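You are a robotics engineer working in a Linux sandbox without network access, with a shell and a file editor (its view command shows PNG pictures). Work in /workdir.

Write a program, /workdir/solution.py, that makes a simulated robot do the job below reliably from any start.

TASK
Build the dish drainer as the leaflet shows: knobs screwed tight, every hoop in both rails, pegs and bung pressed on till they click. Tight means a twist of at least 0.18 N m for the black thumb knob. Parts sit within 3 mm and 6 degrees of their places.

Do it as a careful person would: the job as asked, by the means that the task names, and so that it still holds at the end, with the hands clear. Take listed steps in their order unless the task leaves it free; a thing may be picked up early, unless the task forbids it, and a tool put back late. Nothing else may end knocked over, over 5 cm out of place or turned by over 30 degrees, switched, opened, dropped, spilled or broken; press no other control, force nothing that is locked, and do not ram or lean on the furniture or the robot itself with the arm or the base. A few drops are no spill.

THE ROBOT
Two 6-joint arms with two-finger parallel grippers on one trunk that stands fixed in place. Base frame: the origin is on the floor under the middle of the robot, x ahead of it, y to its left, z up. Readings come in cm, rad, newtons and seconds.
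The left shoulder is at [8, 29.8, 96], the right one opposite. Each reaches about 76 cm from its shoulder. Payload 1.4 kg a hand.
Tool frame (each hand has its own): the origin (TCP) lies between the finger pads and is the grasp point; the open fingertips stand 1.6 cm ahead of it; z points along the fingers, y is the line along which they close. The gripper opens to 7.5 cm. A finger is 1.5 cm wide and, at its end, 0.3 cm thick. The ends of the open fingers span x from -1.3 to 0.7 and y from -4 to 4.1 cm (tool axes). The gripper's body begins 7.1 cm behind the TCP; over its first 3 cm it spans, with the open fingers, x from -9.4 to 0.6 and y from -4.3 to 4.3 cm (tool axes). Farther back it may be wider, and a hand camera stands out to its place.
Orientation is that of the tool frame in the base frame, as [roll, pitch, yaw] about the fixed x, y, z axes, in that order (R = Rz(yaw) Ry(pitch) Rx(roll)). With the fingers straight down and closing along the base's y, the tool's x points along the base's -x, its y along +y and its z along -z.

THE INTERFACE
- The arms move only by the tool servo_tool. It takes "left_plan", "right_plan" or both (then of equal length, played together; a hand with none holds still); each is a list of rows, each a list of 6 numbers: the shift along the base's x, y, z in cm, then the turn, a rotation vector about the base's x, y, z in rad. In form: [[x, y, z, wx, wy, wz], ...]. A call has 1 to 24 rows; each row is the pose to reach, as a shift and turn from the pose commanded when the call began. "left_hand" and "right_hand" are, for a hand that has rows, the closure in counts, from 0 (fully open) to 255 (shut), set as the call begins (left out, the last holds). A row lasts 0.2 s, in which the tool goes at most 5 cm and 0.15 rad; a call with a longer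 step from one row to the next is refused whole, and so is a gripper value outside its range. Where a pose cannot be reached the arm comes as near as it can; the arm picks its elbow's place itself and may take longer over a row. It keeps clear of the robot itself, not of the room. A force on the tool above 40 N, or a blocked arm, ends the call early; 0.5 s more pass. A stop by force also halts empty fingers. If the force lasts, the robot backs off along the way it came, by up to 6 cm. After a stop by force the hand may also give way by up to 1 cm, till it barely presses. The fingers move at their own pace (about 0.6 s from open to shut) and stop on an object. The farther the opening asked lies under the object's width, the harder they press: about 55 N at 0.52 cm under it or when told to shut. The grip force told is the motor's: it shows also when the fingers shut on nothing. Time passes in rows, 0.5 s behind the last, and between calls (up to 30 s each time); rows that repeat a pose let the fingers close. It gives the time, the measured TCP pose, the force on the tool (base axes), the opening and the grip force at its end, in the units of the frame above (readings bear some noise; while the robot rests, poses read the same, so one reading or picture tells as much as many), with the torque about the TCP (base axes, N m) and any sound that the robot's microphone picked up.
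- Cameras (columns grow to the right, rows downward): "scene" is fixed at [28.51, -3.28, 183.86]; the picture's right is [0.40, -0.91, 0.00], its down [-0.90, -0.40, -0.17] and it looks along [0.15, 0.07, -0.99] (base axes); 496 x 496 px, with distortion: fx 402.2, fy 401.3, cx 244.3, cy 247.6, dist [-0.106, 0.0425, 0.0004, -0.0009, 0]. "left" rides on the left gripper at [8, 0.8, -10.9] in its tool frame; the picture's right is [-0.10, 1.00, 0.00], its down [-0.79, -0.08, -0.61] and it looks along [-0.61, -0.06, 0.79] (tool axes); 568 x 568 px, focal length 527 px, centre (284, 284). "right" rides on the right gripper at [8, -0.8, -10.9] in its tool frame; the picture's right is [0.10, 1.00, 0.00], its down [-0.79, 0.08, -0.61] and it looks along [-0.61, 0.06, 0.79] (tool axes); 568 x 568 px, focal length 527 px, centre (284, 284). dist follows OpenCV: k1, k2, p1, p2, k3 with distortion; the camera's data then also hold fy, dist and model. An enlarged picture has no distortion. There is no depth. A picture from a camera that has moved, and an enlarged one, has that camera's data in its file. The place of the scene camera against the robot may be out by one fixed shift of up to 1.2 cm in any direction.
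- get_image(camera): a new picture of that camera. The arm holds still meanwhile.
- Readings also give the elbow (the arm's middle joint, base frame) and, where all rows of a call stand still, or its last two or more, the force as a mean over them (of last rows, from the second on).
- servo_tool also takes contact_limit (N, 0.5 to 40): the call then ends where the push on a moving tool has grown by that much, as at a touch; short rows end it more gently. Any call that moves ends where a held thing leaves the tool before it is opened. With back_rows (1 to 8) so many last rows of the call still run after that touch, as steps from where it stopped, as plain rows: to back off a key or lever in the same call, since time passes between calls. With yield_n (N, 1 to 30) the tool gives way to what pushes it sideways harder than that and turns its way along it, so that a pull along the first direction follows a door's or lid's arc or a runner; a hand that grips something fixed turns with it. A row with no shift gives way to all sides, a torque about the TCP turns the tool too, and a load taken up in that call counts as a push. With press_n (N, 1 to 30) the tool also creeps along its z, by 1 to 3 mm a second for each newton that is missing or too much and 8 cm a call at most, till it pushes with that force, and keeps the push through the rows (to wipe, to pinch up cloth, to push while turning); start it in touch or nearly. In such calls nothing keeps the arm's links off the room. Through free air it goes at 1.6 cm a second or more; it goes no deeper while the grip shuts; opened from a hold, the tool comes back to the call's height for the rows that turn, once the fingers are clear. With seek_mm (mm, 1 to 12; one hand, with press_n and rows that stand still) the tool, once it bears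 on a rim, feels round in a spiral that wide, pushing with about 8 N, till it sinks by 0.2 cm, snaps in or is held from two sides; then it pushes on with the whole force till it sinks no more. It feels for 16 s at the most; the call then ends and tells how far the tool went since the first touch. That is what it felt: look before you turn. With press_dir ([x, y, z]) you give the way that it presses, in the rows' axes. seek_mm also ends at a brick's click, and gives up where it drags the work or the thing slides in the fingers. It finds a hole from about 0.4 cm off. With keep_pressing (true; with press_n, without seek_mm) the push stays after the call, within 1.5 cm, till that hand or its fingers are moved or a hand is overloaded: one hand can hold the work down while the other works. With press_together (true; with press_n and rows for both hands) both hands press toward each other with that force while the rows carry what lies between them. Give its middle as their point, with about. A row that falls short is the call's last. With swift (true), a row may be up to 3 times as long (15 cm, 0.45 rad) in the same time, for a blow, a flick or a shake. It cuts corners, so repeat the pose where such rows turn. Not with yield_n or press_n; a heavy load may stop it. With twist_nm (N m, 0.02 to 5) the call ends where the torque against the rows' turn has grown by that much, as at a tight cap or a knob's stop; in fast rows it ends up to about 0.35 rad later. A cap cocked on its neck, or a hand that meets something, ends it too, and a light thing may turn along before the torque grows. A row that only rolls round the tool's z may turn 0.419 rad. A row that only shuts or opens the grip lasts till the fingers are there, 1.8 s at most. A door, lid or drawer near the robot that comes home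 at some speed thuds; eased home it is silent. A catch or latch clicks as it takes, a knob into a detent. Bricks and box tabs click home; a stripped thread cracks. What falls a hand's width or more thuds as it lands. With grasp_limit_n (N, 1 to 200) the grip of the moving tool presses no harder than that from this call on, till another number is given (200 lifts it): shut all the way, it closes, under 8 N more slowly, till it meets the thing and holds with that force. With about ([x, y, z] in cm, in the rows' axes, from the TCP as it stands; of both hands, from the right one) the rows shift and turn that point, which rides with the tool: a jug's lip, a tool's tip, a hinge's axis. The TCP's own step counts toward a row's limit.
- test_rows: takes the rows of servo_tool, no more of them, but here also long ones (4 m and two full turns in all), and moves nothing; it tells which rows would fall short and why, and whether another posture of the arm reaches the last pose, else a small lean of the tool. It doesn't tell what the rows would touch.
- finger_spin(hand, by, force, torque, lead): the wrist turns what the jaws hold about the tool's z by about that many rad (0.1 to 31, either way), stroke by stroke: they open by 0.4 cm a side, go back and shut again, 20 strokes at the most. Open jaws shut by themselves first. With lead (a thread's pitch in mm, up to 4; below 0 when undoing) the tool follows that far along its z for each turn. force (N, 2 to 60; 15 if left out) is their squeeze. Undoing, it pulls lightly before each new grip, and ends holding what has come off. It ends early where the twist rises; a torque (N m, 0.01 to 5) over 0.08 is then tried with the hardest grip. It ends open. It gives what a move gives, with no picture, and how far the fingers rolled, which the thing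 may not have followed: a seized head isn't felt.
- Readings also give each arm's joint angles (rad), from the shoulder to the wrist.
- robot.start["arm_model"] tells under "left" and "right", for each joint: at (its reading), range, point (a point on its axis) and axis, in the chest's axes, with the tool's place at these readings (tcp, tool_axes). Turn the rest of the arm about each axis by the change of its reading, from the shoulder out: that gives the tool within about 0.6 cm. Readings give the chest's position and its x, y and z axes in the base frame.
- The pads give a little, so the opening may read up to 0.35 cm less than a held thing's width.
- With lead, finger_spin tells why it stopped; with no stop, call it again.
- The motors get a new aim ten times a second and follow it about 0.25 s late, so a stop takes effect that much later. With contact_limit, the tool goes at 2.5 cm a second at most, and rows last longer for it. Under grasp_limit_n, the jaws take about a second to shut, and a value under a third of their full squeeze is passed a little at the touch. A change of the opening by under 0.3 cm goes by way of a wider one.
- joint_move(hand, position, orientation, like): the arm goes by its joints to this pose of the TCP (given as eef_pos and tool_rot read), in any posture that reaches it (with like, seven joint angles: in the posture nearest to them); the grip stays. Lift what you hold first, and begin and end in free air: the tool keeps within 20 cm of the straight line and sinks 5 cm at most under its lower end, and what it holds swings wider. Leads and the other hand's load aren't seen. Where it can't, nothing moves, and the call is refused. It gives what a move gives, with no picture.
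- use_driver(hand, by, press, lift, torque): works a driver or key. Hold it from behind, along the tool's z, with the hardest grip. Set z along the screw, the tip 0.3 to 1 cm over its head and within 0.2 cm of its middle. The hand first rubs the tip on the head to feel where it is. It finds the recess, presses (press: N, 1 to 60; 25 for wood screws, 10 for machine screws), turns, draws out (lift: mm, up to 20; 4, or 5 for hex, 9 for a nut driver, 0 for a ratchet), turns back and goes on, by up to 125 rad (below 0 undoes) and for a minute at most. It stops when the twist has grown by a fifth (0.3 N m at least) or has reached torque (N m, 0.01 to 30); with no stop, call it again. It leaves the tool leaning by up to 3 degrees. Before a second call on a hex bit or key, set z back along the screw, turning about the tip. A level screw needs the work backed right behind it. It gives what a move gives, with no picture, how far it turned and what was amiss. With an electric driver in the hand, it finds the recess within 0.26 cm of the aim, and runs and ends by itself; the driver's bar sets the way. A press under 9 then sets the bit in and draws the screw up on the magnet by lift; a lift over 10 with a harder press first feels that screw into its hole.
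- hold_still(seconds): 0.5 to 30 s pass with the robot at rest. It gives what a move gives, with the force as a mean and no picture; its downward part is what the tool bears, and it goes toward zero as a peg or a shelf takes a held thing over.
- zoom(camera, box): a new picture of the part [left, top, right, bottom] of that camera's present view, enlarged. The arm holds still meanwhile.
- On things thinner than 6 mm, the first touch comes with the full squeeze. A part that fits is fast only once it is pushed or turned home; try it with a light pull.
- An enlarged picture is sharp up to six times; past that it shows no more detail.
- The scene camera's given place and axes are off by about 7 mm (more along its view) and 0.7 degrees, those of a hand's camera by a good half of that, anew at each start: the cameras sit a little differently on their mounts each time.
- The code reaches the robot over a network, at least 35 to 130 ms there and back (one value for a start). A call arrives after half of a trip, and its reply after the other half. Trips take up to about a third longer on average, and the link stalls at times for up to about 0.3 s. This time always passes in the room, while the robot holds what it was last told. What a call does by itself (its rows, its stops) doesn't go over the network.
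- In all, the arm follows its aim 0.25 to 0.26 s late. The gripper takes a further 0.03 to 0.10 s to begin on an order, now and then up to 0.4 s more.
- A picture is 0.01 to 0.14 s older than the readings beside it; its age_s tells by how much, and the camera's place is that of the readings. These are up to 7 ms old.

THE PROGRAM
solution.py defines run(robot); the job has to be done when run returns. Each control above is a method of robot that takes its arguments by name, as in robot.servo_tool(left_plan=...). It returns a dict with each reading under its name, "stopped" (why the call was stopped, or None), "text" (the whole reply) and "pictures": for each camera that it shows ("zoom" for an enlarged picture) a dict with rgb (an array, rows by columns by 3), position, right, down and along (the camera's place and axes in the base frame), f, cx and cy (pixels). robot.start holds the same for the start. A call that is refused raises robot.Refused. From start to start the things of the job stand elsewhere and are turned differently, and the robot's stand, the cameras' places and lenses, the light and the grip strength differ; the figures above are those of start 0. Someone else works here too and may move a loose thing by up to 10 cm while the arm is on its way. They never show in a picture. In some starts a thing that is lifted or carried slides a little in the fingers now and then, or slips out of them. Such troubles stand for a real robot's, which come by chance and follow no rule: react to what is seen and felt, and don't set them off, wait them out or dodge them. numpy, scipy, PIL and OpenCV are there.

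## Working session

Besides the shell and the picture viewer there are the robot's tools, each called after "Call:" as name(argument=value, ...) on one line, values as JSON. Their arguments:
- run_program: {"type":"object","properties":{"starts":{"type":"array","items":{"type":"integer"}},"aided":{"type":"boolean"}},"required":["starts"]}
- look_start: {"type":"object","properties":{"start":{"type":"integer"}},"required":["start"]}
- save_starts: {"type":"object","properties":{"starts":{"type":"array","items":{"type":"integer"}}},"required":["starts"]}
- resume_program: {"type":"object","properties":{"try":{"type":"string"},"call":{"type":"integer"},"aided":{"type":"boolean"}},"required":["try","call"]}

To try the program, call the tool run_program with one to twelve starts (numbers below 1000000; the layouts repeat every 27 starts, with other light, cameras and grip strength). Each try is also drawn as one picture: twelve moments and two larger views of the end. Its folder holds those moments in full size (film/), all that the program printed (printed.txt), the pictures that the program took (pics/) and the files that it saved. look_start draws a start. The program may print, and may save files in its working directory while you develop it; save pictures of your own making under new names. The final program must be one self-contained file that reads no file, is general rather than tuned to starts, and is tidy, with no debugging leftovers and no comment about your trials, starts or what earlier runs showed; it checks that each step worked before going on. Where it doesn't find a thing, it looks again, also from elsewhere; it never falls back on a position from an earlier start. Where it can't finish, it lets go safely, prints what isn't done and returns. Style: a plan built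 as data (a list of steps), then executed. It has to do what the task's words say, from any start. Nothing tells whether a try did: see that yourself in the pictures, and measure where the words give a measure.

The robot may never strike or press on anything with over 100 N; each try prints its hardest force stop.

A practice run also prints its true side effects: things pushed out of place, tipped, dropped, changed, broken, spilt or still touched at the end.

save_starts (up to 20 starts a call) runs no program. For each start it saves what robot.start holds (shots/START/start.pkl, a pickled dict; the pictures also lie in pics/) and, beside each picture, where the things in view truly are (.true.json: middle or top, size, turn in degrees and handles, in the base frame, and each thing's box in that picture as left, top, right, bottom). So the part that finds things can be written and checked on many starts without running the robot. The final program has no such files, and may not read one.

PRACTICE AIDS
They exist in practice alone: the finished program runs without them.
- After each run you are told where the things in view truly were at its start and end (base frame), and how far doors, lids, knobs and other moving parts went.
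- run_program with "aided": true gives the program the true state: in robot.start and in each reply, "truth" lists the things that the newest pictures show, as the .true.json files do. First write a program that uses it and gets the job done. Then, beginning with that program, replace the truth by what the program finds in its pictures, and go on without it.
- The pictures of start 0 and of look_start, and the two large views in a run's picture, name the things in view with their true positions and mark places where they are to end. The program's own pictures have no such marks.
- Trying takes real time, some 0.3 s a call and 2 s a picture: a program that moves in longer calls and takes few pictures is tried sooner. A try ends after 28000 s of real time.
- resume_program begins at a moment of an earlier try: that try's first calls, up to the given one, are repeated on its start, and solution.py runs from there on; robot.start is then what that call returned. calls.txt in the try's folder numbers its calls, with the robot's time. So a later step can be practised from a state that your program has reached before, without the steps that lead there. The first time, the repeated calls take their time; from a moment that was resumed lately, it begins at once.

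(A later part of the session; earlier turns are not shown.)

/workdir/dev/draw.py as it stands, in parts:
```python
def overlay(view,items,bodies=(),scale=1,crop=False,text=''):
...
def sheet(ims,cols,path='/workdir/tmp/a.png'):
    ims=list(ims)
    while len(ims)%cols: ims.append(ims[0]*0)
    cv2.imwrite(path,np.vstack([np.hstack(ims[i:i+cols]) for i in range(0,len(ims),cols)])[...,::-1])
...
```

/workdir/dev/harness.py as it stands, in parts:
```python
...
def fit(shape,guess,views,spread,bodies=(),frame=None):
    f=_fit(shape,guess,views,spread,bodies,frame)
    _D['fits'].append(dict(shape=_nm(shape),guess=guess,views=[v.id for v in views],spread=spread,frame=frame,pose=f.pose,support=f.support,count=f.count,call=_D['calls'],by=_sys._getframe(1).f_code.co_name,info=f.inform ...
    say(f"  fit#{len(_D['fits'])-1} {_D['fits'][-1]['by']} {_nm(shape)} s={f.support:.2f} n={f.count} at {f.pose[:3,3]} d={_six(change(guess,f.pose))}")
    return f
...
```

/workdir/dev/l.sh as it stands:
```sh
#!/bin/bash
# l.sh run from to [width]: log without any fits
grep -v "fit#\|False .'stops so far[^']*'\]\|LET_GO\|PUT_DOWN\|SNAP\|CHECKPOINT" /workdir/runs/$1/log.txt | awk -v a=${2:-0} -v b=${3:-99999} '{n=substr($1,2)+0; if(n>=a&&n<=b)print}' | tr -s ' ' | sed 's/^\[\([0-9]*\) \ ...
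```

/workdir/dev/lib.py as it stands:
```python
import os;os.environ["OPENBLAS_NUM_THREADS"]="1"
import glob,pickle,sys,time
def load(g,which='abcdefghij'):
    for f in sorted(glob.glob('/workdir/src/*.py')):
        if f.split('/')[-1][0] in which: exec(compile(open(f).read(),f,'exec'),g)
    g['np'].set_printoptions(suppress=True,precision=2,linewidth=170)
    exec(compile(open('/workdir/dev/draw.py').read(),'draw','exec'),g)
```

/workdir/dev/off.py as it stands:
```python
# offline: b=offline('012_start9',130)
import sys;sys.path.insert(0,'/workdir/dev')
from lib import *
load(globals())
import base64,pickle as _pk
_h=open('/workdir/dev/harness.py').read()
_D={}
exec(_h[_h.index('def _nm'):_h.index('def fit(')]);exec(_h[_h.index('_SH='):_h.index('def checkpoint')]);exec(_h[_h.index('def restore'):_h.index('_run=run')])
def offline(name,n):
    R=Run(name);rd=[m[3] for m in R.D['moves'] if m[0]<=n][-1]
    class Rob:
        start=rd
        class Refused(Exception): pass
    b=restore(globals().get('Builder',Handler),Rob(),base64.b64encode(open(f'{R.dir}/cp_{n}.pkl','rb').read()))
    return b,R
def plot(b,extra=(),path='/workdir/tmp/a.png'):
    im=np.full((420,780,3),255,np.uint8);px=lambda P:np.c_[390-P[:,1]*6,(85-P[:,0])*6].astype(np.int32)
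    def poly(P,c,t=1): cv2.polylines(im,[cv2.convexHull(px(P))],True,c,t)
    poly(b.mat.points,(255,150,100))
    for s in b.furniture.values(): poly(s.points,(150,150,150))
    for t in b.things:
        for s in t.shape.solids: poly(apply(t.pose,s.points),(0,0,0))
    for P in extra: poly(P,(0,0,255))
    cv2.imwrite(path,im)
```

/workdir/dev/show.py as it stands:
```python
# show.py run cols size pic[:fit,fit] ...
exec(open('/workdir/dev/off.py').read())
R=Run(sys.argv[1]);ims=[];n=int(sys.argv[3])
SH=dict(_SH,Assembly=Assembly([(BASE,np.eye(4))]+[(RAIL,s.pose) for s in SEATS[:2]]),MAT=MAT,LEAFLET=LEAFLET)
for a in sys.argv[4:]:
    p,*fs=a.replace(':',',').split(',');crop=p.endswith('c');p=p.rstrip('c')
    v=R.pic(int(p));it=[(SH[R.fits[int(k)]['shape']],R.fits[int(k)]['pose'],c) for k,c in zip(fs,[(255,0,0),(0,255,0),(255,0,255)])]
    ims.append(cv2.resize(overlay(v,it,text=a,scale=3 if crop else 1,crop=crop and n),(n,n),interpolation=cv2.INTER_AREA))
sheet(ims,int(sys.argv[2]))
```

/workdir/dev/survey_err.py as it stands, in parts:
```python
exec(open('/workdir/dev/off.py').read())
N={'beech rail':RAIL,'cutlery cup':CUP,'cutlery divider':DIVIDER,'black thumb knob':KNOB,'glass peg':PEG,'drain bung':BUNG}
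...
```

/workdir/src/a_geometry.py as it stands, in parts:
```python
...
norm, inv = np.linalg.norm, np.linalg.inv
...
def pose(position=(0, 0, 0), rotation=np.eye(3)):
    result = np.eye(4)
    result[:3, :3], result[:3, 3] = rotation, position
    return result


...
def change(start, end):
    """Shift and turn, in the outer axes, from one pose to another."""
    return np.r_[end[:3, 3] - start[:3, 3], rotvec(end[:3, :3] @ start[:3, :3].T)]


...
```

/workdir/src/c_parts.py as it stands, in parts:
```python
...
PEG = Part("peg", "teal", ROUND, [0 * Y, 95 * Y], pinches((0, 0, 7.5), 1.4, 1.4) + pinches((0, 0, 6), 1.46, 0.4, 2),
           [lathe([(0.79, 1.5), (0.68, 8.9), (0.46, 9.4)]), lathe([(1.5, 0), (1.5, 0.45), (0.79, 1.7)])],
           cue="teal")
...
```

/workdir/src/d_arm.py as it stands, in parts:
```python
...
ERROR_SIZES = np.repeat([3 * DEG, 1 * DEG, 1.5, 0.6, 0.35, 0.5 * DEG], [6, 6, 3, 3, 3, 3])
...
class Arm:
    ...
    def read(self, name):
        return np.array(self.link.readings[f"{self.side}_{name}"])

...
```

```bash
cd /workdir && bash dev/l.sh 028_start35 1070 1110 170 | sed -n '/mount peg/,$p' | head -20; grep "fit#" runs/028_start35/log.txt | awk '{n=substr($1,2)+0; if(n>=1090&&n<=1105)print}' | tr -s ' ' | cut -c1-140 | tail -12
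```

```text
1077 p277 ===== mount peg 1
1077 p277 EXAMINE peg@[37.51 -41.06 74.97] T96
1084 p280 SET_ASIDE peg@[37.8 -40.95 74.91] T95 
1084 p280 GRASP peg@[37.8 -40.95 74.91] T95 move(right c=13.0 g=6.25 z0=[0.1 -0.53 -0.84] to [40.18 -34.5 75.76] x1=[-0.22 0.81 0.54])
1088 p281 TROUBLE in grasp the peg has moved
1088 p281 RECOVER
1088 p281 CHECK_BASE
1091 p282 EXAMINE peg@[37.8 -40.95 74.91] T95
1099 p285 SET_ASIDE peg@[37.69 -40.89 74.86] T95 
1099 p285 GRASP peg@[37.69 -40.89 74.86] T95 move(right c=13.6 g=6.25 z0=[0.1 -0.53 -0.84] to [40.18 -34.5 75.76] x1=[-0.22 0.81 0.54])
1104 p287 TROUBLE in grasp the peg has moved
1104 p287 RECOVER
1106 p287 CHECK_BASE
1109 p288 EXAMINE peg@[37.79 -40.67 74.97] T95
[1099 p285 2296s] fit#3595 match peg s=0.54 n=78 at [ 37.61 -40.94 74.94] d=[ 0.03 -0.02 -0.04 0.09 0.15 0.16]
[1099 p285 2296s] fit#3596 match peg s=0.51 n=77 at [ 37.65 -41.18 74.87] d=[ 0.07 -0.01 -0.06 -0.01 -0.09 -0.32]
[1099 p285 2296s] fit#3597 match peg s=0.54 n=78 at [ 37.6 -40.94 74.95] d=[ 0.01 -0.03 -0.04 0.07 0.11 0.39]
[1099 p285 2296s] fit#3598 match peg s=0.52 n=79 at [ 37.7 -40.88 74.85] d=[ 0.04 0.01 -0.04 0.02 0.04 -0. ]
[1099 p285 2296s] fit#3599 match peg s=0.51 n=78 at [ 37.76 -41.13 74.77] d=[ 0.09 0.01 -0.06 0.01 0.02 -0.32]
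[1099 p285 2296s] fit#3600 match peg s=0.52 n=79 at [ 37.69 -40.89 74.86] d=[ 0.01 -0. -0.04 0.02 0.03 0.36]
[1102 p286 2304s] fit#3601 match peg s=0.28 n=87 at [ 37.79 -40.67 74.97] d=[ 0.09 0.21 0.12 -0.01 -0. -1.02]
[1102 p286 2304s] fit#3602 match peg s=0.28 n=86 at [ 37.78 -40.67 74.99] d=[ 0.09 0.22 0.14 -0.02 -0.02 -1. ]
[1102 p286 2304s] fit#3603 match peg s=0.30 n=87 at [ 37.79 -40.67 75.02] d=[ 0.01 0. 0.03 -0.01 -0.02 -0.01]
[1104 p287 2307s] fit#3604 match peg s=0.21 n=85 at [ 37.81 -40.69 74.95] d=[ 0.03 -0.02 -0.02 -0.02 -0.01 -0.57]
[1104 p287 2307s] fit#3605 match peg s=0.24 n=83 at [ 37.8 -40.73 74.82] d=[ 0.01 -0.05 -0.15 -0.01 -0.02 -0.3 ]
[1104 p287 2307s] fit#3606 match peg s=0.17 n=84 at [ 37.8 -40.73 74.82] d=[ 0.01 -0. -0. -0.02 -0.02 -0.11]
```

```bash
cd /workdir && python dev/show.py 028_start35 4 300 284:3600 285:3600 286:3601 287:3604
```

```text
(no output)
```

View /workdir/tmp/a.png

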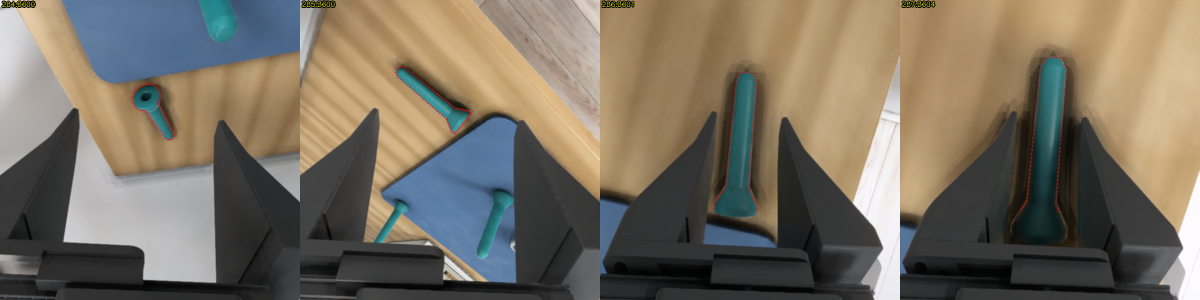

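```bash
cd /workdir && cat > tmp/t.py <<'EOF'
exec(open('/workdir/dev/off.py').read())
b,R=offline('028_start35',1077);print(b.table,b.base.pose[:3,3]);ims=[]
for p in(283,284,285,286,287):
    v=R.pic(p);T=R.fits[3600]['pose'];f=fit(PEG,T,[v],(.6,.6,.8,2,2,3));f=fit(PEG,f.pose,[v],(.3,.3,.4,2,2,3));print(p,f.support,f.count,six(change(T,f.pose)),v.eye)
    ims.append(overlay(v,[(PEG,f.pose,(255,0,0))],scale=3,crop=300))
sheet(ims[1:],4)
for a in b.arms: print((a.errors/ERROR_SIZES).round(1))
EOF
python tmp/t.py
```

```text
73.52175322729677 [40.65 -0.48 74.22]
283 0.5115289156115218 78 [ 0.08 -0.26 -0.1   0.47  0.05  0.2 ] [ 16.05 -45.74  96.83]
284 0.3567241461232633 64 [ 0.08 -0.19 -0.1  -0.01  0.01 -1.12] [ 40.34 -19.67  95.08]
285 0.5147020806517051 79 [ 0.02 -0.02 -0.01  0.64  0.11  0.64] [ 16.32 -46.89  97.14]
286 0.28755211647644296 87 [ 0.07  0.24  0.09 -1.45 -0.01 -1.01] [ 39.44 -46.67  93.43]
287 0.16637603719318222 84 [ 0.09  0.2  -0.14 -1.67 -0.16 -1.23] [ 39.72 -46.56  89.36]
[-0.  -0.5 -0.2 -0.1 -0.4 -1.2  0.   0.7  0.8  0.3  0.   0.1 -0.2 -0.7 -0.6  0.3 -0.1 -0.6  0.7 -0.3 -0.3 -0.1  0.1  0.2]
[ 0.2 -0.3  0.1 -0.4  1.1  0.7 -0.   0.5  0.1  0.7  0.3  0.1 -0.4 -0.3 -0.3  0.2  0.  -0.3 -0.   0.2 -0.5 -0.6 -0.4  0.3]
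```

View /workdir/tmp/a.png

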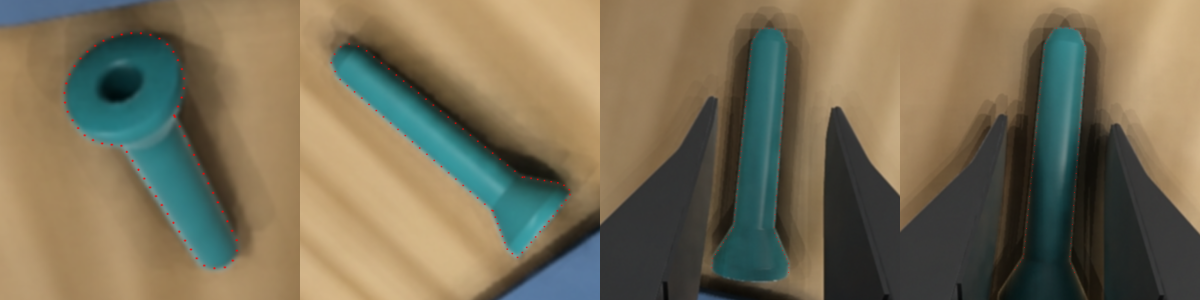

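View /workdir/tmp/a.png

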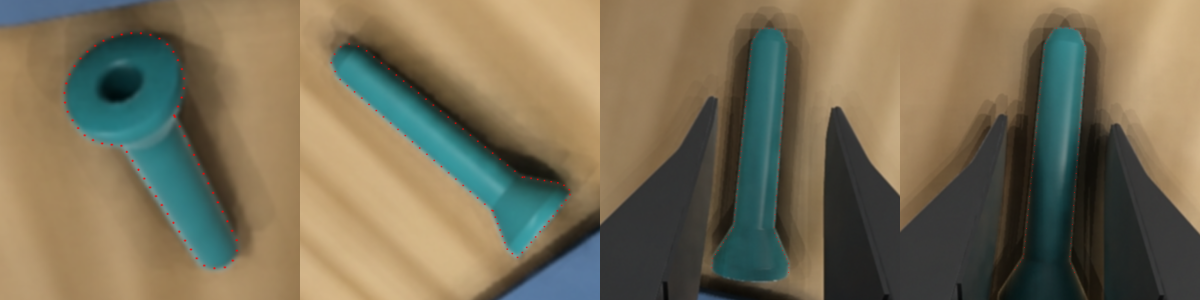

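```bash
cd /workdir && sed -i 's/s\\\] SURVEY/s\\] ===== find the parts/' dev/t_survey.py && SHOW=cup python dev/t_survey.py '028_*'
```

```text
028_start28 15 of 15 23s 
028_start29 16 of 16 29s cup[74.4, -25.9] e=51.7 T89/12
028_start30 15 of 15 28s 
028_start31 18 of 18 30s 
028_start33 22 of 22 36s 
028_start34 18 of 18 34s peg[37.4, -40.2] e=1.2 T0/0
028_start35 22 of 22 25s knob[32.3, -24.2] e=1.1 T12/23; knob[43.4, -46.9] e=20.7 T3/0
028_start37 15 of 15 27s divider[48.0, -14.4] e=10.1 T1/0
028_start38 18 of 18 25s knob[36.3, -39.8] e=0.3 T2/180
028_start4 19 of 19 27s 
028_start40 16 of 16 23s cup[63.8, -21.6] e=21.8 T89/0
028_start43 26 of 26 25s rail[31.6, 3.9] e=6.1 T1/0; cup[49.6, -26.4] e=56.4 T91/0
```

View /workdir/tmp/a.png

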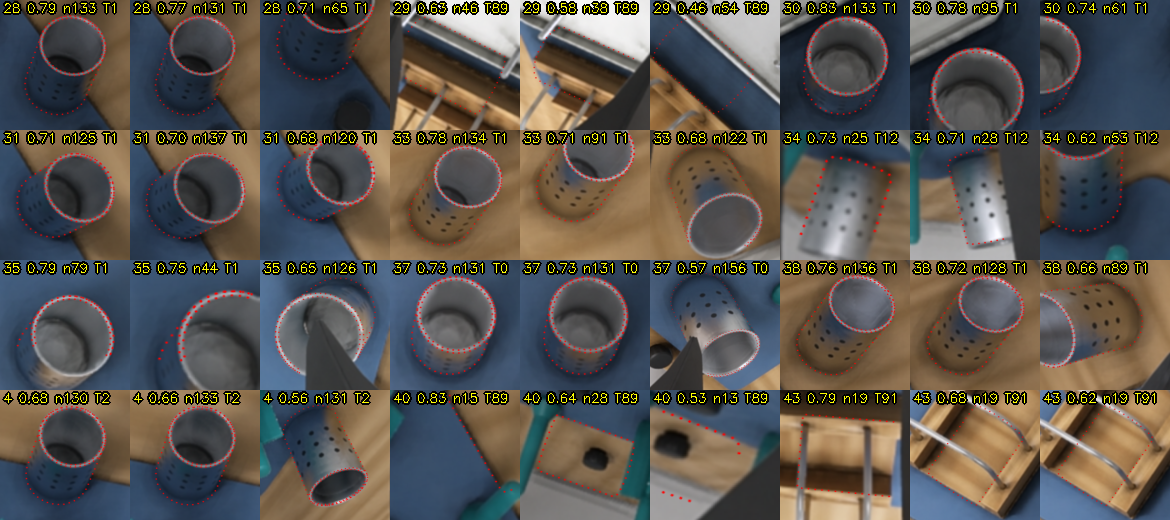

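```bash
cd /workdir && cat > dev/jumps.py <<'EOF'
# jumps.py NNN : truth changes of things that were not being handled
import sys,pickle,glob,re,numpy as np
for d in sorted(glob.glob(f'/workdir/runs/{sys.argv[1]}*')):
    D=pickle.load(open(d+'/log.pkl','rb'));log=open(d+'/log.txt').read();known=[];o=[]
    G=[(int(c),n) for c,n in re.findall(r'\[(\d+) p\S+ \d+s\] (?:GRASP|INSPECT) (\w+)@',log)]
    for c,p,T in D.get('truth',[]):
        T=T if isinstance(T,list) else sum(T.values(),[]);B=[t for t in T if 'base' in t['name']];base=B[0] if B else base
        for t in T:
            n=t['name'].split()[-1];x=np.array(t['centre'])
            if n=='base' or (abs(x-base['centre'])[:2]<[12,21]).all(): continue
            same=[k for k in known if k[0]==n];dist=min([np.linalg.norm(k[1]-x) for k in same]+[99])
            if dist>.35:
                known.append((n,x));g=[m for k,m in G if k<=c][-1:]
                full=len(same)>={'knob':4,'peg':3,'rail':2,'hoop':6}.get(n,1)
                if g!=[n] and (full or 9.5<dist<10.5 and c>10): o.append(f"{c}/p{p}:{n}{t['centre'][:2]} d{dist:.1f}")
    print(d.split('/')[-1],*o[:7])
EOF
python dev/jumps.py 028; python dev/jumps.py 024
```

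```text
028_start28 156/p50:rail[46.9, 59.9] d3.1
028_start29
028_start30
028_start31 166/p53:rail[42.3, 55.5] d3.1
028_start33 171/p58:divider[42.9, -29.6] d3.5
028_start34 164/p53:rail[44.6, 56.1] d3.1
028_start35 175/p57:rail[46.7, 52.0] d3.1
028_start37 68/p19:divider[56.2, -18.8] d9.3
028_start38 160/p53:rail[42.7, 54.8] d3.3 176/p57:peg[45.7, -30.7] d3.3 226/p67:bung[42.6, -24.8] d13.6
028_start4 166/p54:rail[41.8, 55.6] d2.8
028_start40 163/p51:rail[45.7, 55.4] d3.0
028_start43 187/p62:rail[42.7, 48.3] d3.2 202/p66:cup[49.8, -26.1] d0.4 229/p72:cup[50.1, -25.6] d0.6 438/p115:cup[49.6, -26.9] d0.5 564/p145:cup[50.3, -26.5] d0.6 698/p174:cup[50.8, -26.6] d0.5
024_start0 168/p54:rail[48.2, 58.6] d3.1
024_start1
024_start10 183/p61:rail[47.5, 60.2] d3.3
024_start11
024_start13 161/p53:rail[45.9, 54.8] d3.2
024_start16 156/p51:rail[42.0, 49.4] d3.4 172/p55:cup[42.1, -31.7] d2.8
024_start2 179/p59:rail[49.4, 51.4] d3.2
024_start4
024_start5 155/p50:rail[42.8, 51.5] d3.2 864/p207:cup[36.3, -30.7] d2.9 982/p232:peg[53.2, -19.0] d3.3
024_start6 125/p40:divider[32.6, -6.2] d8.1 186/p67:rail[42.2, 41.3] d3.4 215/p72:divider[49.2, -27.6] d81.2
024_start7 147/p49:rail[42.4, 56.0] d3.1
024_start8 158/p53:rail[46.9, 53.7] d2.7
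```

```bash
cd /workdir && ls
```

```text
build.py
dev
exp
pics
runs
shots
solution.py
src
start0
tmp
```

```bash
cd /workdir && cat src/a_geometry.py src/b_vision.py
```

```text
"""Builds the dish drainer of the leaflet with two arms and their hand cameras.

Lengths are in cm and poses are 4 x 4 matrices. The arms first calibrate
themselves on the drainer's base; from then on every part is measured by fitting
its outline to a picture, before it is gripped, in the hand and in its place.
"""
import contextlib
import copy
import itertools
import math
from collections import namedtuple
from functools import cached_property, lru_cache

import cv2
import numpy as np
from scipy.ndimage import maximum_filter1d
from scipy.optimize import least_squares, linear_sum_assignment
from scipy.spatial import ConvexHull
from scipy.spatial.transform import Rotation

# ---------------------------------------------------------------- geometry

X, Y, Z = np.eye(3)
DEG = np.pi / 180
norm, inv = np.linalg.norm, np.linalg.inv


def rot(vector):
    return cv2.Rodrigues(np.asarray(vector, float))[0]


def rotvec(matrix):
    return cv2.Rodrigues(np.ascontiguousarray(matrix[:3, :3]))[0].ravel()


def pose(position=(0, 0, 0), rotation=np.eye(3)):
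    result = np.eye(4)
    result[:3, :3], result[:3, 3] = rotation, position
    return result


def turn(vector, about=(0, 0, 0)):
    """The motion that turns by a rotation vector about a point."""
    rotation = rot(vector)
    return pose(about - rotation @ about, rotation)


def raised(T, height):
    return pose(Z * height) @ T


def backed(tool, distance):
    """The tool moved as straight up as it can go without moving along the closing line."""
    return pose(distance * unit(Z - tool[2, 1] * tool[:3, 1])) @ tool


def apply(T, points):
    return np.asarray(points, float) @ T[:3, :3].T + T[:3, 3]


def unit(vector):
    return vector / (norm(vector, axis=-1, keepdims=True) + 1e-12)


def angle(a, b):
    return np.arccos(np.clip(unit(a) @ unit(b), -1, 1))


def swing(a, b):
    """The shortest rotation vector that takes direction a to direction b."""
    axis = np.cross(a, b)
    if norm(axis) < 1e-9:
        axis = np.cross(a, X if abs(a[0]) < 0.9 else Y)
    return unit(axis) * angle(a, b)


def change(start, end):
    """Shift and turn, in the outer axes, from one pose to another."""
    return np.r_[end[:3, 3] - start[:3, 3], rotvec(end[:3, :3] @ start[:3, :3].T)]


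def changed(T, step):
    return pose(T[:3, 3] + step[:3], rot(step[3:]) @ T[:3, :3])


def between(start, end, shift=4.0, twist=0.14):
    """Evenly spaced poses after start, up to end."""
    step = change(start, end)
    count = int(max(norm(step[:3]) / shift, norm(step[3:]) / twist)) + 1
    return [changed(start, step * k / count) for k in range(1, count + 1)]


def downward(yaw=0.0, pitch=0.0, roll=0.0):
    """Tool axes with the fingers down; pitch leans the tips away from the camera."""
    return rot(Z * yaw * DEG) @ rot(X * roll * DEG) @ rot(Y * (180 - pitch) * DEG)


def circle(radius, z, x=0.0, y=0.0, count=48):
    a = np.arange(count) * 2 * np.pi / count
    return np.c_[x + radius * np.cos(a), y + radius * np.sin(a), np.full(count, z)]


def grid(middle, half_x, half_y, step):
    xs, ys = (np.arange(-half, half + step / 2, step) for half in (half_x, half_y))
    return middle + np.stack(np.meshgrid(xs, ys, 0, indexing="ij"), -1).reshape(-1, 3)


class Solid:
    """A convex body: the hull of some points, with a coarser hull for quick tests."""

    def __init__(self, points, coarse=None):
        self.points = np.array(points, float)
        hull = ConvexHull(self.points if coarse is None else coarse)
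        self.faces = np.unique(hull.equations.round(4), axis=0)
        self.middle = (self.points.min(0) + self.points.max(0)) / 2
        self.half = np.ptp(self.points, axis=0) / 2
        self.radius = norm(self.points - self.middle, axis=1).max()
        self.triangles = hull.points[hull.simplices]

    def distance(self, points):
        """How far points lie outside (negative inside); never too large."""
        return (self.faces[:, :3] @ points.T + self.faces[:, 3:]).max(0)

    def beyond(self, low, high):
        """Whether a face parts the body from the box between two corners."""
        normals = self.faces[:, :3]
        return (np.minimum(normals * low, normals * high).sum(1) + self.faces[:, 3]).max() > 0

    def crossed(self, eye, points, margin, reach):
        """Which lines of sight meet the body within reach times their length."""
        rate = (points - eye) @ self.faces[:, :3].T + 1e-12
        at = (margin - self.faces[:, :3] @ eye - self.faces[:, 3]) / rate
        enter = np.where(rate < 0, at, 0).max(1)
        leave = np.where(rate > 0, at, np.inf).min(1)
        return np.maximum(enter, 0) < np.minimum(leave, reach)

    def skin(self, spacing):
        """Points spread over the surface."""
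        found = [self.triangles.reshape(-1, 3)]
        for corners in self.triangles:
            n = int(norm(corners - np.roll(corners, 1, 0), axis=1).max() / spacing) + 1
            shares = [(i, j, n - i - j) for i in range(n + 1) for j in range(n + 1 - i)]
            found.append(np.array(shares) @ corners / n)
        found = np.vstack(found)
        return found[np.unique(np.floor(found / spacing), axis=0, return_index=True)[1]]


def lathe(profile, x=0.0, y=0.0):
    """A round body from (radius, height) pairs."""
    return Solid(*(np.vstack([circle(r, z, x, y, n) for r, z in profile]) for n in (48, 16)))


def block(xs, ys, zs):
    along = np.linspace(*ys, int(abs(ys[1] - ys[0]) / 4) + 2)
    return Solid(list(itertools.product(xs, along, zs)))


# ---------------------------------------------------------------- pictures

Fit = namedtuple("Fit", "pose information support count")


def camera_of(picture):
    axes = np.array([picture[name] for name in ("right", "down", "along")]).T
    return pose(picture["position"], Rotation.from_matrix(axes).as_matrix())


class View:
    """A picture with the pose of its camera and the robot's own bodies in it."""

    def __init__(self, picture, camera, hidden_by=(), balance=1.0):
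        self.raw, self.balance = picture["rgb"], balance
        self.f = picture["f"]
        self.centre = np.array([picture["cx"], picture["cy"]]) - 0.5
        self.size = np.array(self.raw.shape[1::-1])
        self.camera = camera
        self.hidden_by = list(hidden_by)
        self.cues = {}

    @cached_property
    def rgb(self):
        return cv2.GaussianBlur((self.raw * self.balance).astype(np.float32), (0, 0), 0.7)

    @property
    def eye(self):
        return self.camera[:3, 3]

    def depth(self, points):
        return (points - self.eye) @ self.camera[:3, 2]

    def project(self, points):
        local = (points - self.eye) @ self.camera[:3, :3]
        return local[..., :2] / np.maximum(local[..., 2:], 0.1) * self.f + self.centre

    def ray(self, pixels):
        flat = (np.asarray(pixels) - self.centre) / self.f
        return flat @ self.camera[:3, :2].T + self.camera[:3, 2]

    def at_height(self, pixels, z):
        ray = self.ray(pixels)
        return self.eye + ray * (z - self.eye[2]) / np.minimum(ray[..., 2:], -1e-3)

    def shows(self, points, border=3):
        pixels = self.project(points)
        return ((pixels > border) & (pixels < self.size - 1 - border)).all(-1)

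    def cue(self, name):
        """A picture in which the named material is brighter than its surroundings."""
        if name not in self.cues:
            r, g, b = cv2.split(np.log(self.rgb + 12))
            self.cues[name] = {
                "any": lambda: cv2.merge([r, g, b]),
                "light": lambda: (2 * r + g + b) / 4,
                "dark": lambda: -np.maximum(r, b),
                "wood": lambda: 0.8 * r - 0.6 * b,
                "teal": lambda: g - 0.4 * r - 0.6 * b,
                "red": lambda: (r - g) / 2,
                "blue": lambda: (b - r) / 2,
                "grey": lambda: -abs(r - b) / 2,
            }[name]()
        return self.cues[name]

    def colours(self, points):
        u, v = np.clip(self.project(points).round().astype(int), 0, self.size - 1).T
        return self.rgb[v, u]

    def whitening(self, points):
        """The gains that take the colour cast out of points that are known to be white."""
        seen = self.shows(points) & ~hidden(self.eye, points, self.hidden_by)
        white = np.median(self.colours(points[seen]), axis=0) if seen.any() else np.ones(3)
        return white.mean() / white

    def has_colour(self, name, points):
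        """Whether the picture has the colour of the named material at each point."""
        r, g, b = np.log(self.colours(points) + 12).T
        usual = np.log(np.median(self.rgb[:self.size[1] * 2 // 3:8, ::8].max(2)) + 12)
        return self.shows(points, 0) & {
            "wood": (r - b > 0.35) & (r - g < 0.55),
            "teal": (g - r > 0.35) & (b - g < 0.14),
            "red": r - g > 0.65,
            "black": (np.maximum(r, b) < usual - 0.3) & (abs(r - b) < 0.4),
            None: True,
        }[name]

    def edge_maps(self, cue, reach):
        """For twelve directions, at half size: whether the cue falls that way within reach."""
        if (cue, reach) not in self.cues:
            image = cv2.GaussianBlur(self.cue(cue), (0, 0), 0.5 + reach / 12)
            du, dv = (cv2.Sobel(image, -1, *order).reshape(*image.shape[:2], -1) / -4
                      for order in ((1, 0), (0, 1)))
            maps = np.zeros((12, *(self.size[::-1] + 1) // 2), np.uint8)
            for k, (c, s, _) in enumerate(circle(1, 0, count=12).tolist()):
                fall, aside = du * c + dv * s, abs(du * s - dv * c).max(2)
                fall = np.maximum((abs(fall) if cue == "any" else fall).max(2) - 1.5 * aside, 0)
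                weight = (255 * fall ** 2 / (fall ** 2 + 0.07 ** 2)).astype(np.uint8)
                weight = cv2.dilate(weight, np.ones((2 * reach + 1,) * 2, np.uint8))
                maps[k, 1:-1, 1:-1] = cv2.blur(weight, (reach | 1,) * 2)[::2, ::2][1:-1, 1:-1]
            self.cues[cue, reach] = maps
        return self.cues[cue, reach]

    def unbounded(self):
        """The same camera with no border to its picture and nothing in its way."""
        wide = copy.copy(self)
        wide.centre, wide.size, wide.hidden_by = self.centre + 3000, self.size + 6000, []
        return wide

    def box_round(self, points, least=0):
        """The square part of the picture that shows the points."""
        pixels = self.project(np.asarray(points))
        side = min(max(np.ptp(pixels, axis=0).max(), least, self.size[0] / 6), self.size.min())
        corner = np.clip((pixels.min(0) + pixels.max(0) - side) / 2, 0, self.size - side).astype(int)
        return [*corner.tolist(), *(corner + int(side)).tolist()]

    def sample(self, image, pixels):
        pixels = pixels.astype(np.float32)
        return cv2.remap(image, pixels[..., 0], pixels[..., 1], cv2.INTER_LINEAR,
                         borderMode=cv2.BORDER_REPLICATE)

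    def edges_near(self, cue, pixels, normals, span, keep=4):
        """Offsets along each normal, and weights, of the edges where the cue falls."""
        line = pixels[:, None] + normals[:, None] * np.arange(-span - 2, span + 3)[:, None]
        side = normals[:, None, ::-1] * [1.2, -1.2]
        colour, value = (sum(self.sample(image, line + side * k) for k in (-1, 0, 1)) / 3
                         for image in (self.rgb, self.cue(cue)))
        slope = norm(colour[:, :-2] - colour[:, 2:], axis=2)
        left, mid, right = slope[:, :-2], slope[:, 1:-1], slope[:, 2:]
        offset = 0.5 * (left - right) / np.minimum(left - 2 * mid + right, -1e-6)
        offset = np.clip(offset, -1, 1) + np.arange(-span, span + 1)
        fall = value[:, 1:-3] - value[:, 3:-1]
        fall = norm(fall, axis=2) / 1.5 if cue == "any" else np.maximum(fall, 0)
        fall = fall * ((mid >= left) & (mid > right))
        weight = fall ** 2 / (fall ** 2 + 0.06 ** 2)
        weight *= fall / (maximum_filter1d(fall, 9, axis=1) + 1e-6)
        best = np.argsort(-weight, axis=1)[:, :keep]
        return np.take_along_axis(offset, best, 1), np.take_along_axis(weight, best, 1)


def hidden(eye, points, bodies, reach=1.0):
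    """Which points are covered by bodies, given as (solid, pose, margin)."""
    covered = np.zeros(len(points), bool)
    sight = unit(points - eye)
    for solid, T, margin in bodies:
        to_middle = apply(T, solid.middle) - eye
        off_line = to_middle @ to_middle - (sight @ to_middle) ** 2
        near = (off_line < (solid.radius + margin + 0.1) ** 2) & ~covered
        if near.any():
            back = inv(T)
            covered[near] = solid.crossed(apply(back, eye), apply(back, points[near]),
                                          margin, reach)
    return covered


def outline(view, points):
    """Samples of the outline of a convex set of points: places and outward normals."""
    points = points[view.depth(points) > 1.5]
    nothing = np.zeros((0, 3)), np.zeros((0, 2))
    if len(points) < 3:
        return nothing
    pixels = view.project(points)
    if (pixels.max(0) < 0).any() or (pixels.min(0) > view.size).any():
        return nothing
    first = cv2.convexHull(pixels.astype(np.float32), returnPoints=False).ravel()
    second = np.roll(first, -1)
    sides = pixels[second] - pixels[first]
    ends = np.r_[0, np.cumsum(norm(sides, axis=1))]
    count = int(2.5 * np.sqrt(ends[-1]) + ends[-1] / 30) + 1
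    at = (np.arange(count) + 0.5) * ends[-1] / count
    k = np.searchsorted(ends, at) - 1
    share = (at - ends[k]) / (ends[k + 1] - ends[k])
    a, b = points[first[k]], points[second[k]]
    share = share * view.depth(a) / (share * view.depth(a) + (1 - share) * view.depth(b))
    places = a + (b - a) * share[:, None]
    keep = view.shows(places)
    return places[keep], unit(sides[k][keep, ::-1] * [1, -1])


def edge_evidence(shape, T, frame, spread, views, bodies):
    """For each edge sample: pixels per unit of motion in frame, and the edges near it."""
    gains, offsets, weights = [np.zeros((0, 6))], [np.zeros((0, 4))], [np.zeros((0, 4))]
    for view in views:
        places, normals, cues = shape.visible_edges(T, view, bodies)
        pixels = view.project(places)
        slope = -(normals * (pixels - view.centre)).sum(1)
        push = np.c_[normals * view.f, slope] / view.depth(places)[:, None]
        push = push @ view.camera[:3, :3].T @ frame[:3, :3]
        gain = np.c_[push, np.cross(apply(inv(frame), places), push)]
        for cue in np.unique(cues):
            mine = cues == cue
            span = int(min(6 + 3 * np.median(norm(gain[mine] * spread, axis=1)), 110))
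            offset, weight = view.edges_near(cue, pixels[mine], normals[mine], span)
            gains.append(gain[mine])
            offsets.append(offset)
            weights.append(weight)
    return np.vstack(gains), np.vstack(offsets), np.vstack(weights)


def settle_on_edges(gains, offsets, weights, starts, widths, mean):
    """Pulls each start (in units of the prior) onto the edges; returns the best one."""
    x = starts
    outer = (gains[:, :, None] * gains[:, None]).reshape(-1, 36)
    for width in widths:
        miss = offsets - (x @ gains.T)[..., None]
        match = weights * np.exp(-0.5 * (miss / width) ** 2)
        share = match / (match.sum(2, keepdims=True) + 0.2) / (2.5 * width) ** 2
        information = (share.sum(2) @ outer).reshape(-1, 6, 6)
        pull = (share * offsets).sum(2) @ gains + mean
        x = np.linalg.solve(information + np.eye(6), pull[..., None])[..., 0]
    best = np.argmax(match.max(2).sum(1) - ((x - mean) ** 2).sum(1))
    return x[best], information[best], match[best].max(1).mean()


def fit(shape, guess, views, spread, bodies=(), frame=None):
    """Moves a shape from a guess onto the edges in the views.

    spread says how far the guess may be off, along and about the axes of frame
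    (by default the world's axes at the shape's origin). The support of the result
    is the share of the expected edges that the pictures confirm.
    """
    frame = pose(guess[:3, 3]) if frame is None else frame
    spread = np.array(spread, float) * [1, 1, 1, DEG, DEG, DEG]
    total, T = np.zeros(6), guess
    for scale in (1.0, 0.15, 0.0, 0.0):
        gains, offsets, weights = edge_evidence(shape, T, frame, spread * scale, views, bodies)
        if len(gains) < 12:
            return Fit(guess, np.zeros((6, 6)), 0.0, len(gains))
        gains = gains * spread
        starts = np.zeros((1, 6))
        if scale:
            starts = np.r_[starts, np.random.default_rng(0).normal(0, 1.2 * scale, (47, 6))]
        widest = max(2.0, 0.5 * scale * np.median(norm(gains, axis=1)))
        widths = np.r_[np.geomspace(widest, 1.0, 9), 1.0]
        x, information, support = settle_on_edges(gains, offsets, weights, starts, widths, -total)
        total += x
        step = x * spread
        T = frame @ pose(step[:3], rot(step[3:])) @ inv(frame) @ T
        frame = frame @ pose(step[:3])
    return Fit(T, information / np.outer(spread, spread), support, len(gains))


def search(shape, view, stances, places, slack, keep=4):
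    """The poses, of all stances at all places, whose edges the view confirms best.

    A stance is a pose that is shifted by a place; edges may be off by slack.
    """
    middle = places[norm(places - places.mean(0), axis=1).argmin()]
    reach = int(np.clip(round(slack * view.f / view.depth(middle)), 1, 24))
    bare = view.unbounded()
    shifts = ((places - middle) @ view.camera[:3, :3]).astype(np.float32)
    found = []
    for stance in stances:
        points, normals, cues = shape.visible_edges(pose(middle) @ stance, bare, [])
        if len(points) < 12:
            continue
        points = ((points - view.eye) @ view.camera[:3, :3]).astype(np.float32)
        ways = np.round(np.arctan2(normals[:, 1], normals[:, 0]) * 6 / np.pi).astype(int) % 12
        tried = np.arange(len(places))
        for count, survivors in ((24, 80), (200, 12)):
            chosen = np.zeros(len(points), bool)
            chosen[np.linspace(0, len(points) - 1, count).astype(int)] = True
            scores = np.zeros(len(tried))
            for cue in np.unique(cues[chosen]):
                mine = chosen & (cues == cue)
                local = points[mine] + shifts[tried, None]
                pixels = local[..., :2] / np.maximum(local[..., 2:], 1) * view.f + view.centre
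                u, v = np.moveaxis((np.clip(pixels + 1, 0, view.size - 1) / 2).astype(int), -1, 0)
                scores += view.edge_maps(cue, reach)[ways[mine], v, u].sum(1) / (255 * chosen.sum())
            best = np.argsort(-scores)[:survivors]
            tried, scores = tried[best], scores[best]
        found += [(score, k, stance) for score, k in zip(scores, tried)]
    poses = []
    for _, k, stance in sorted(found, key=lambda entry: -entry[0])[:300]:
        T = pose(places[k]) @ stance
        steps = (change(T, other) for other in poses)
        if len(poses) < keep and all(norm(s[:3]) > 4 * slack or norm(s[3:]) > 0.7 for s in steps):
            poses.append(T)
    return poses
```

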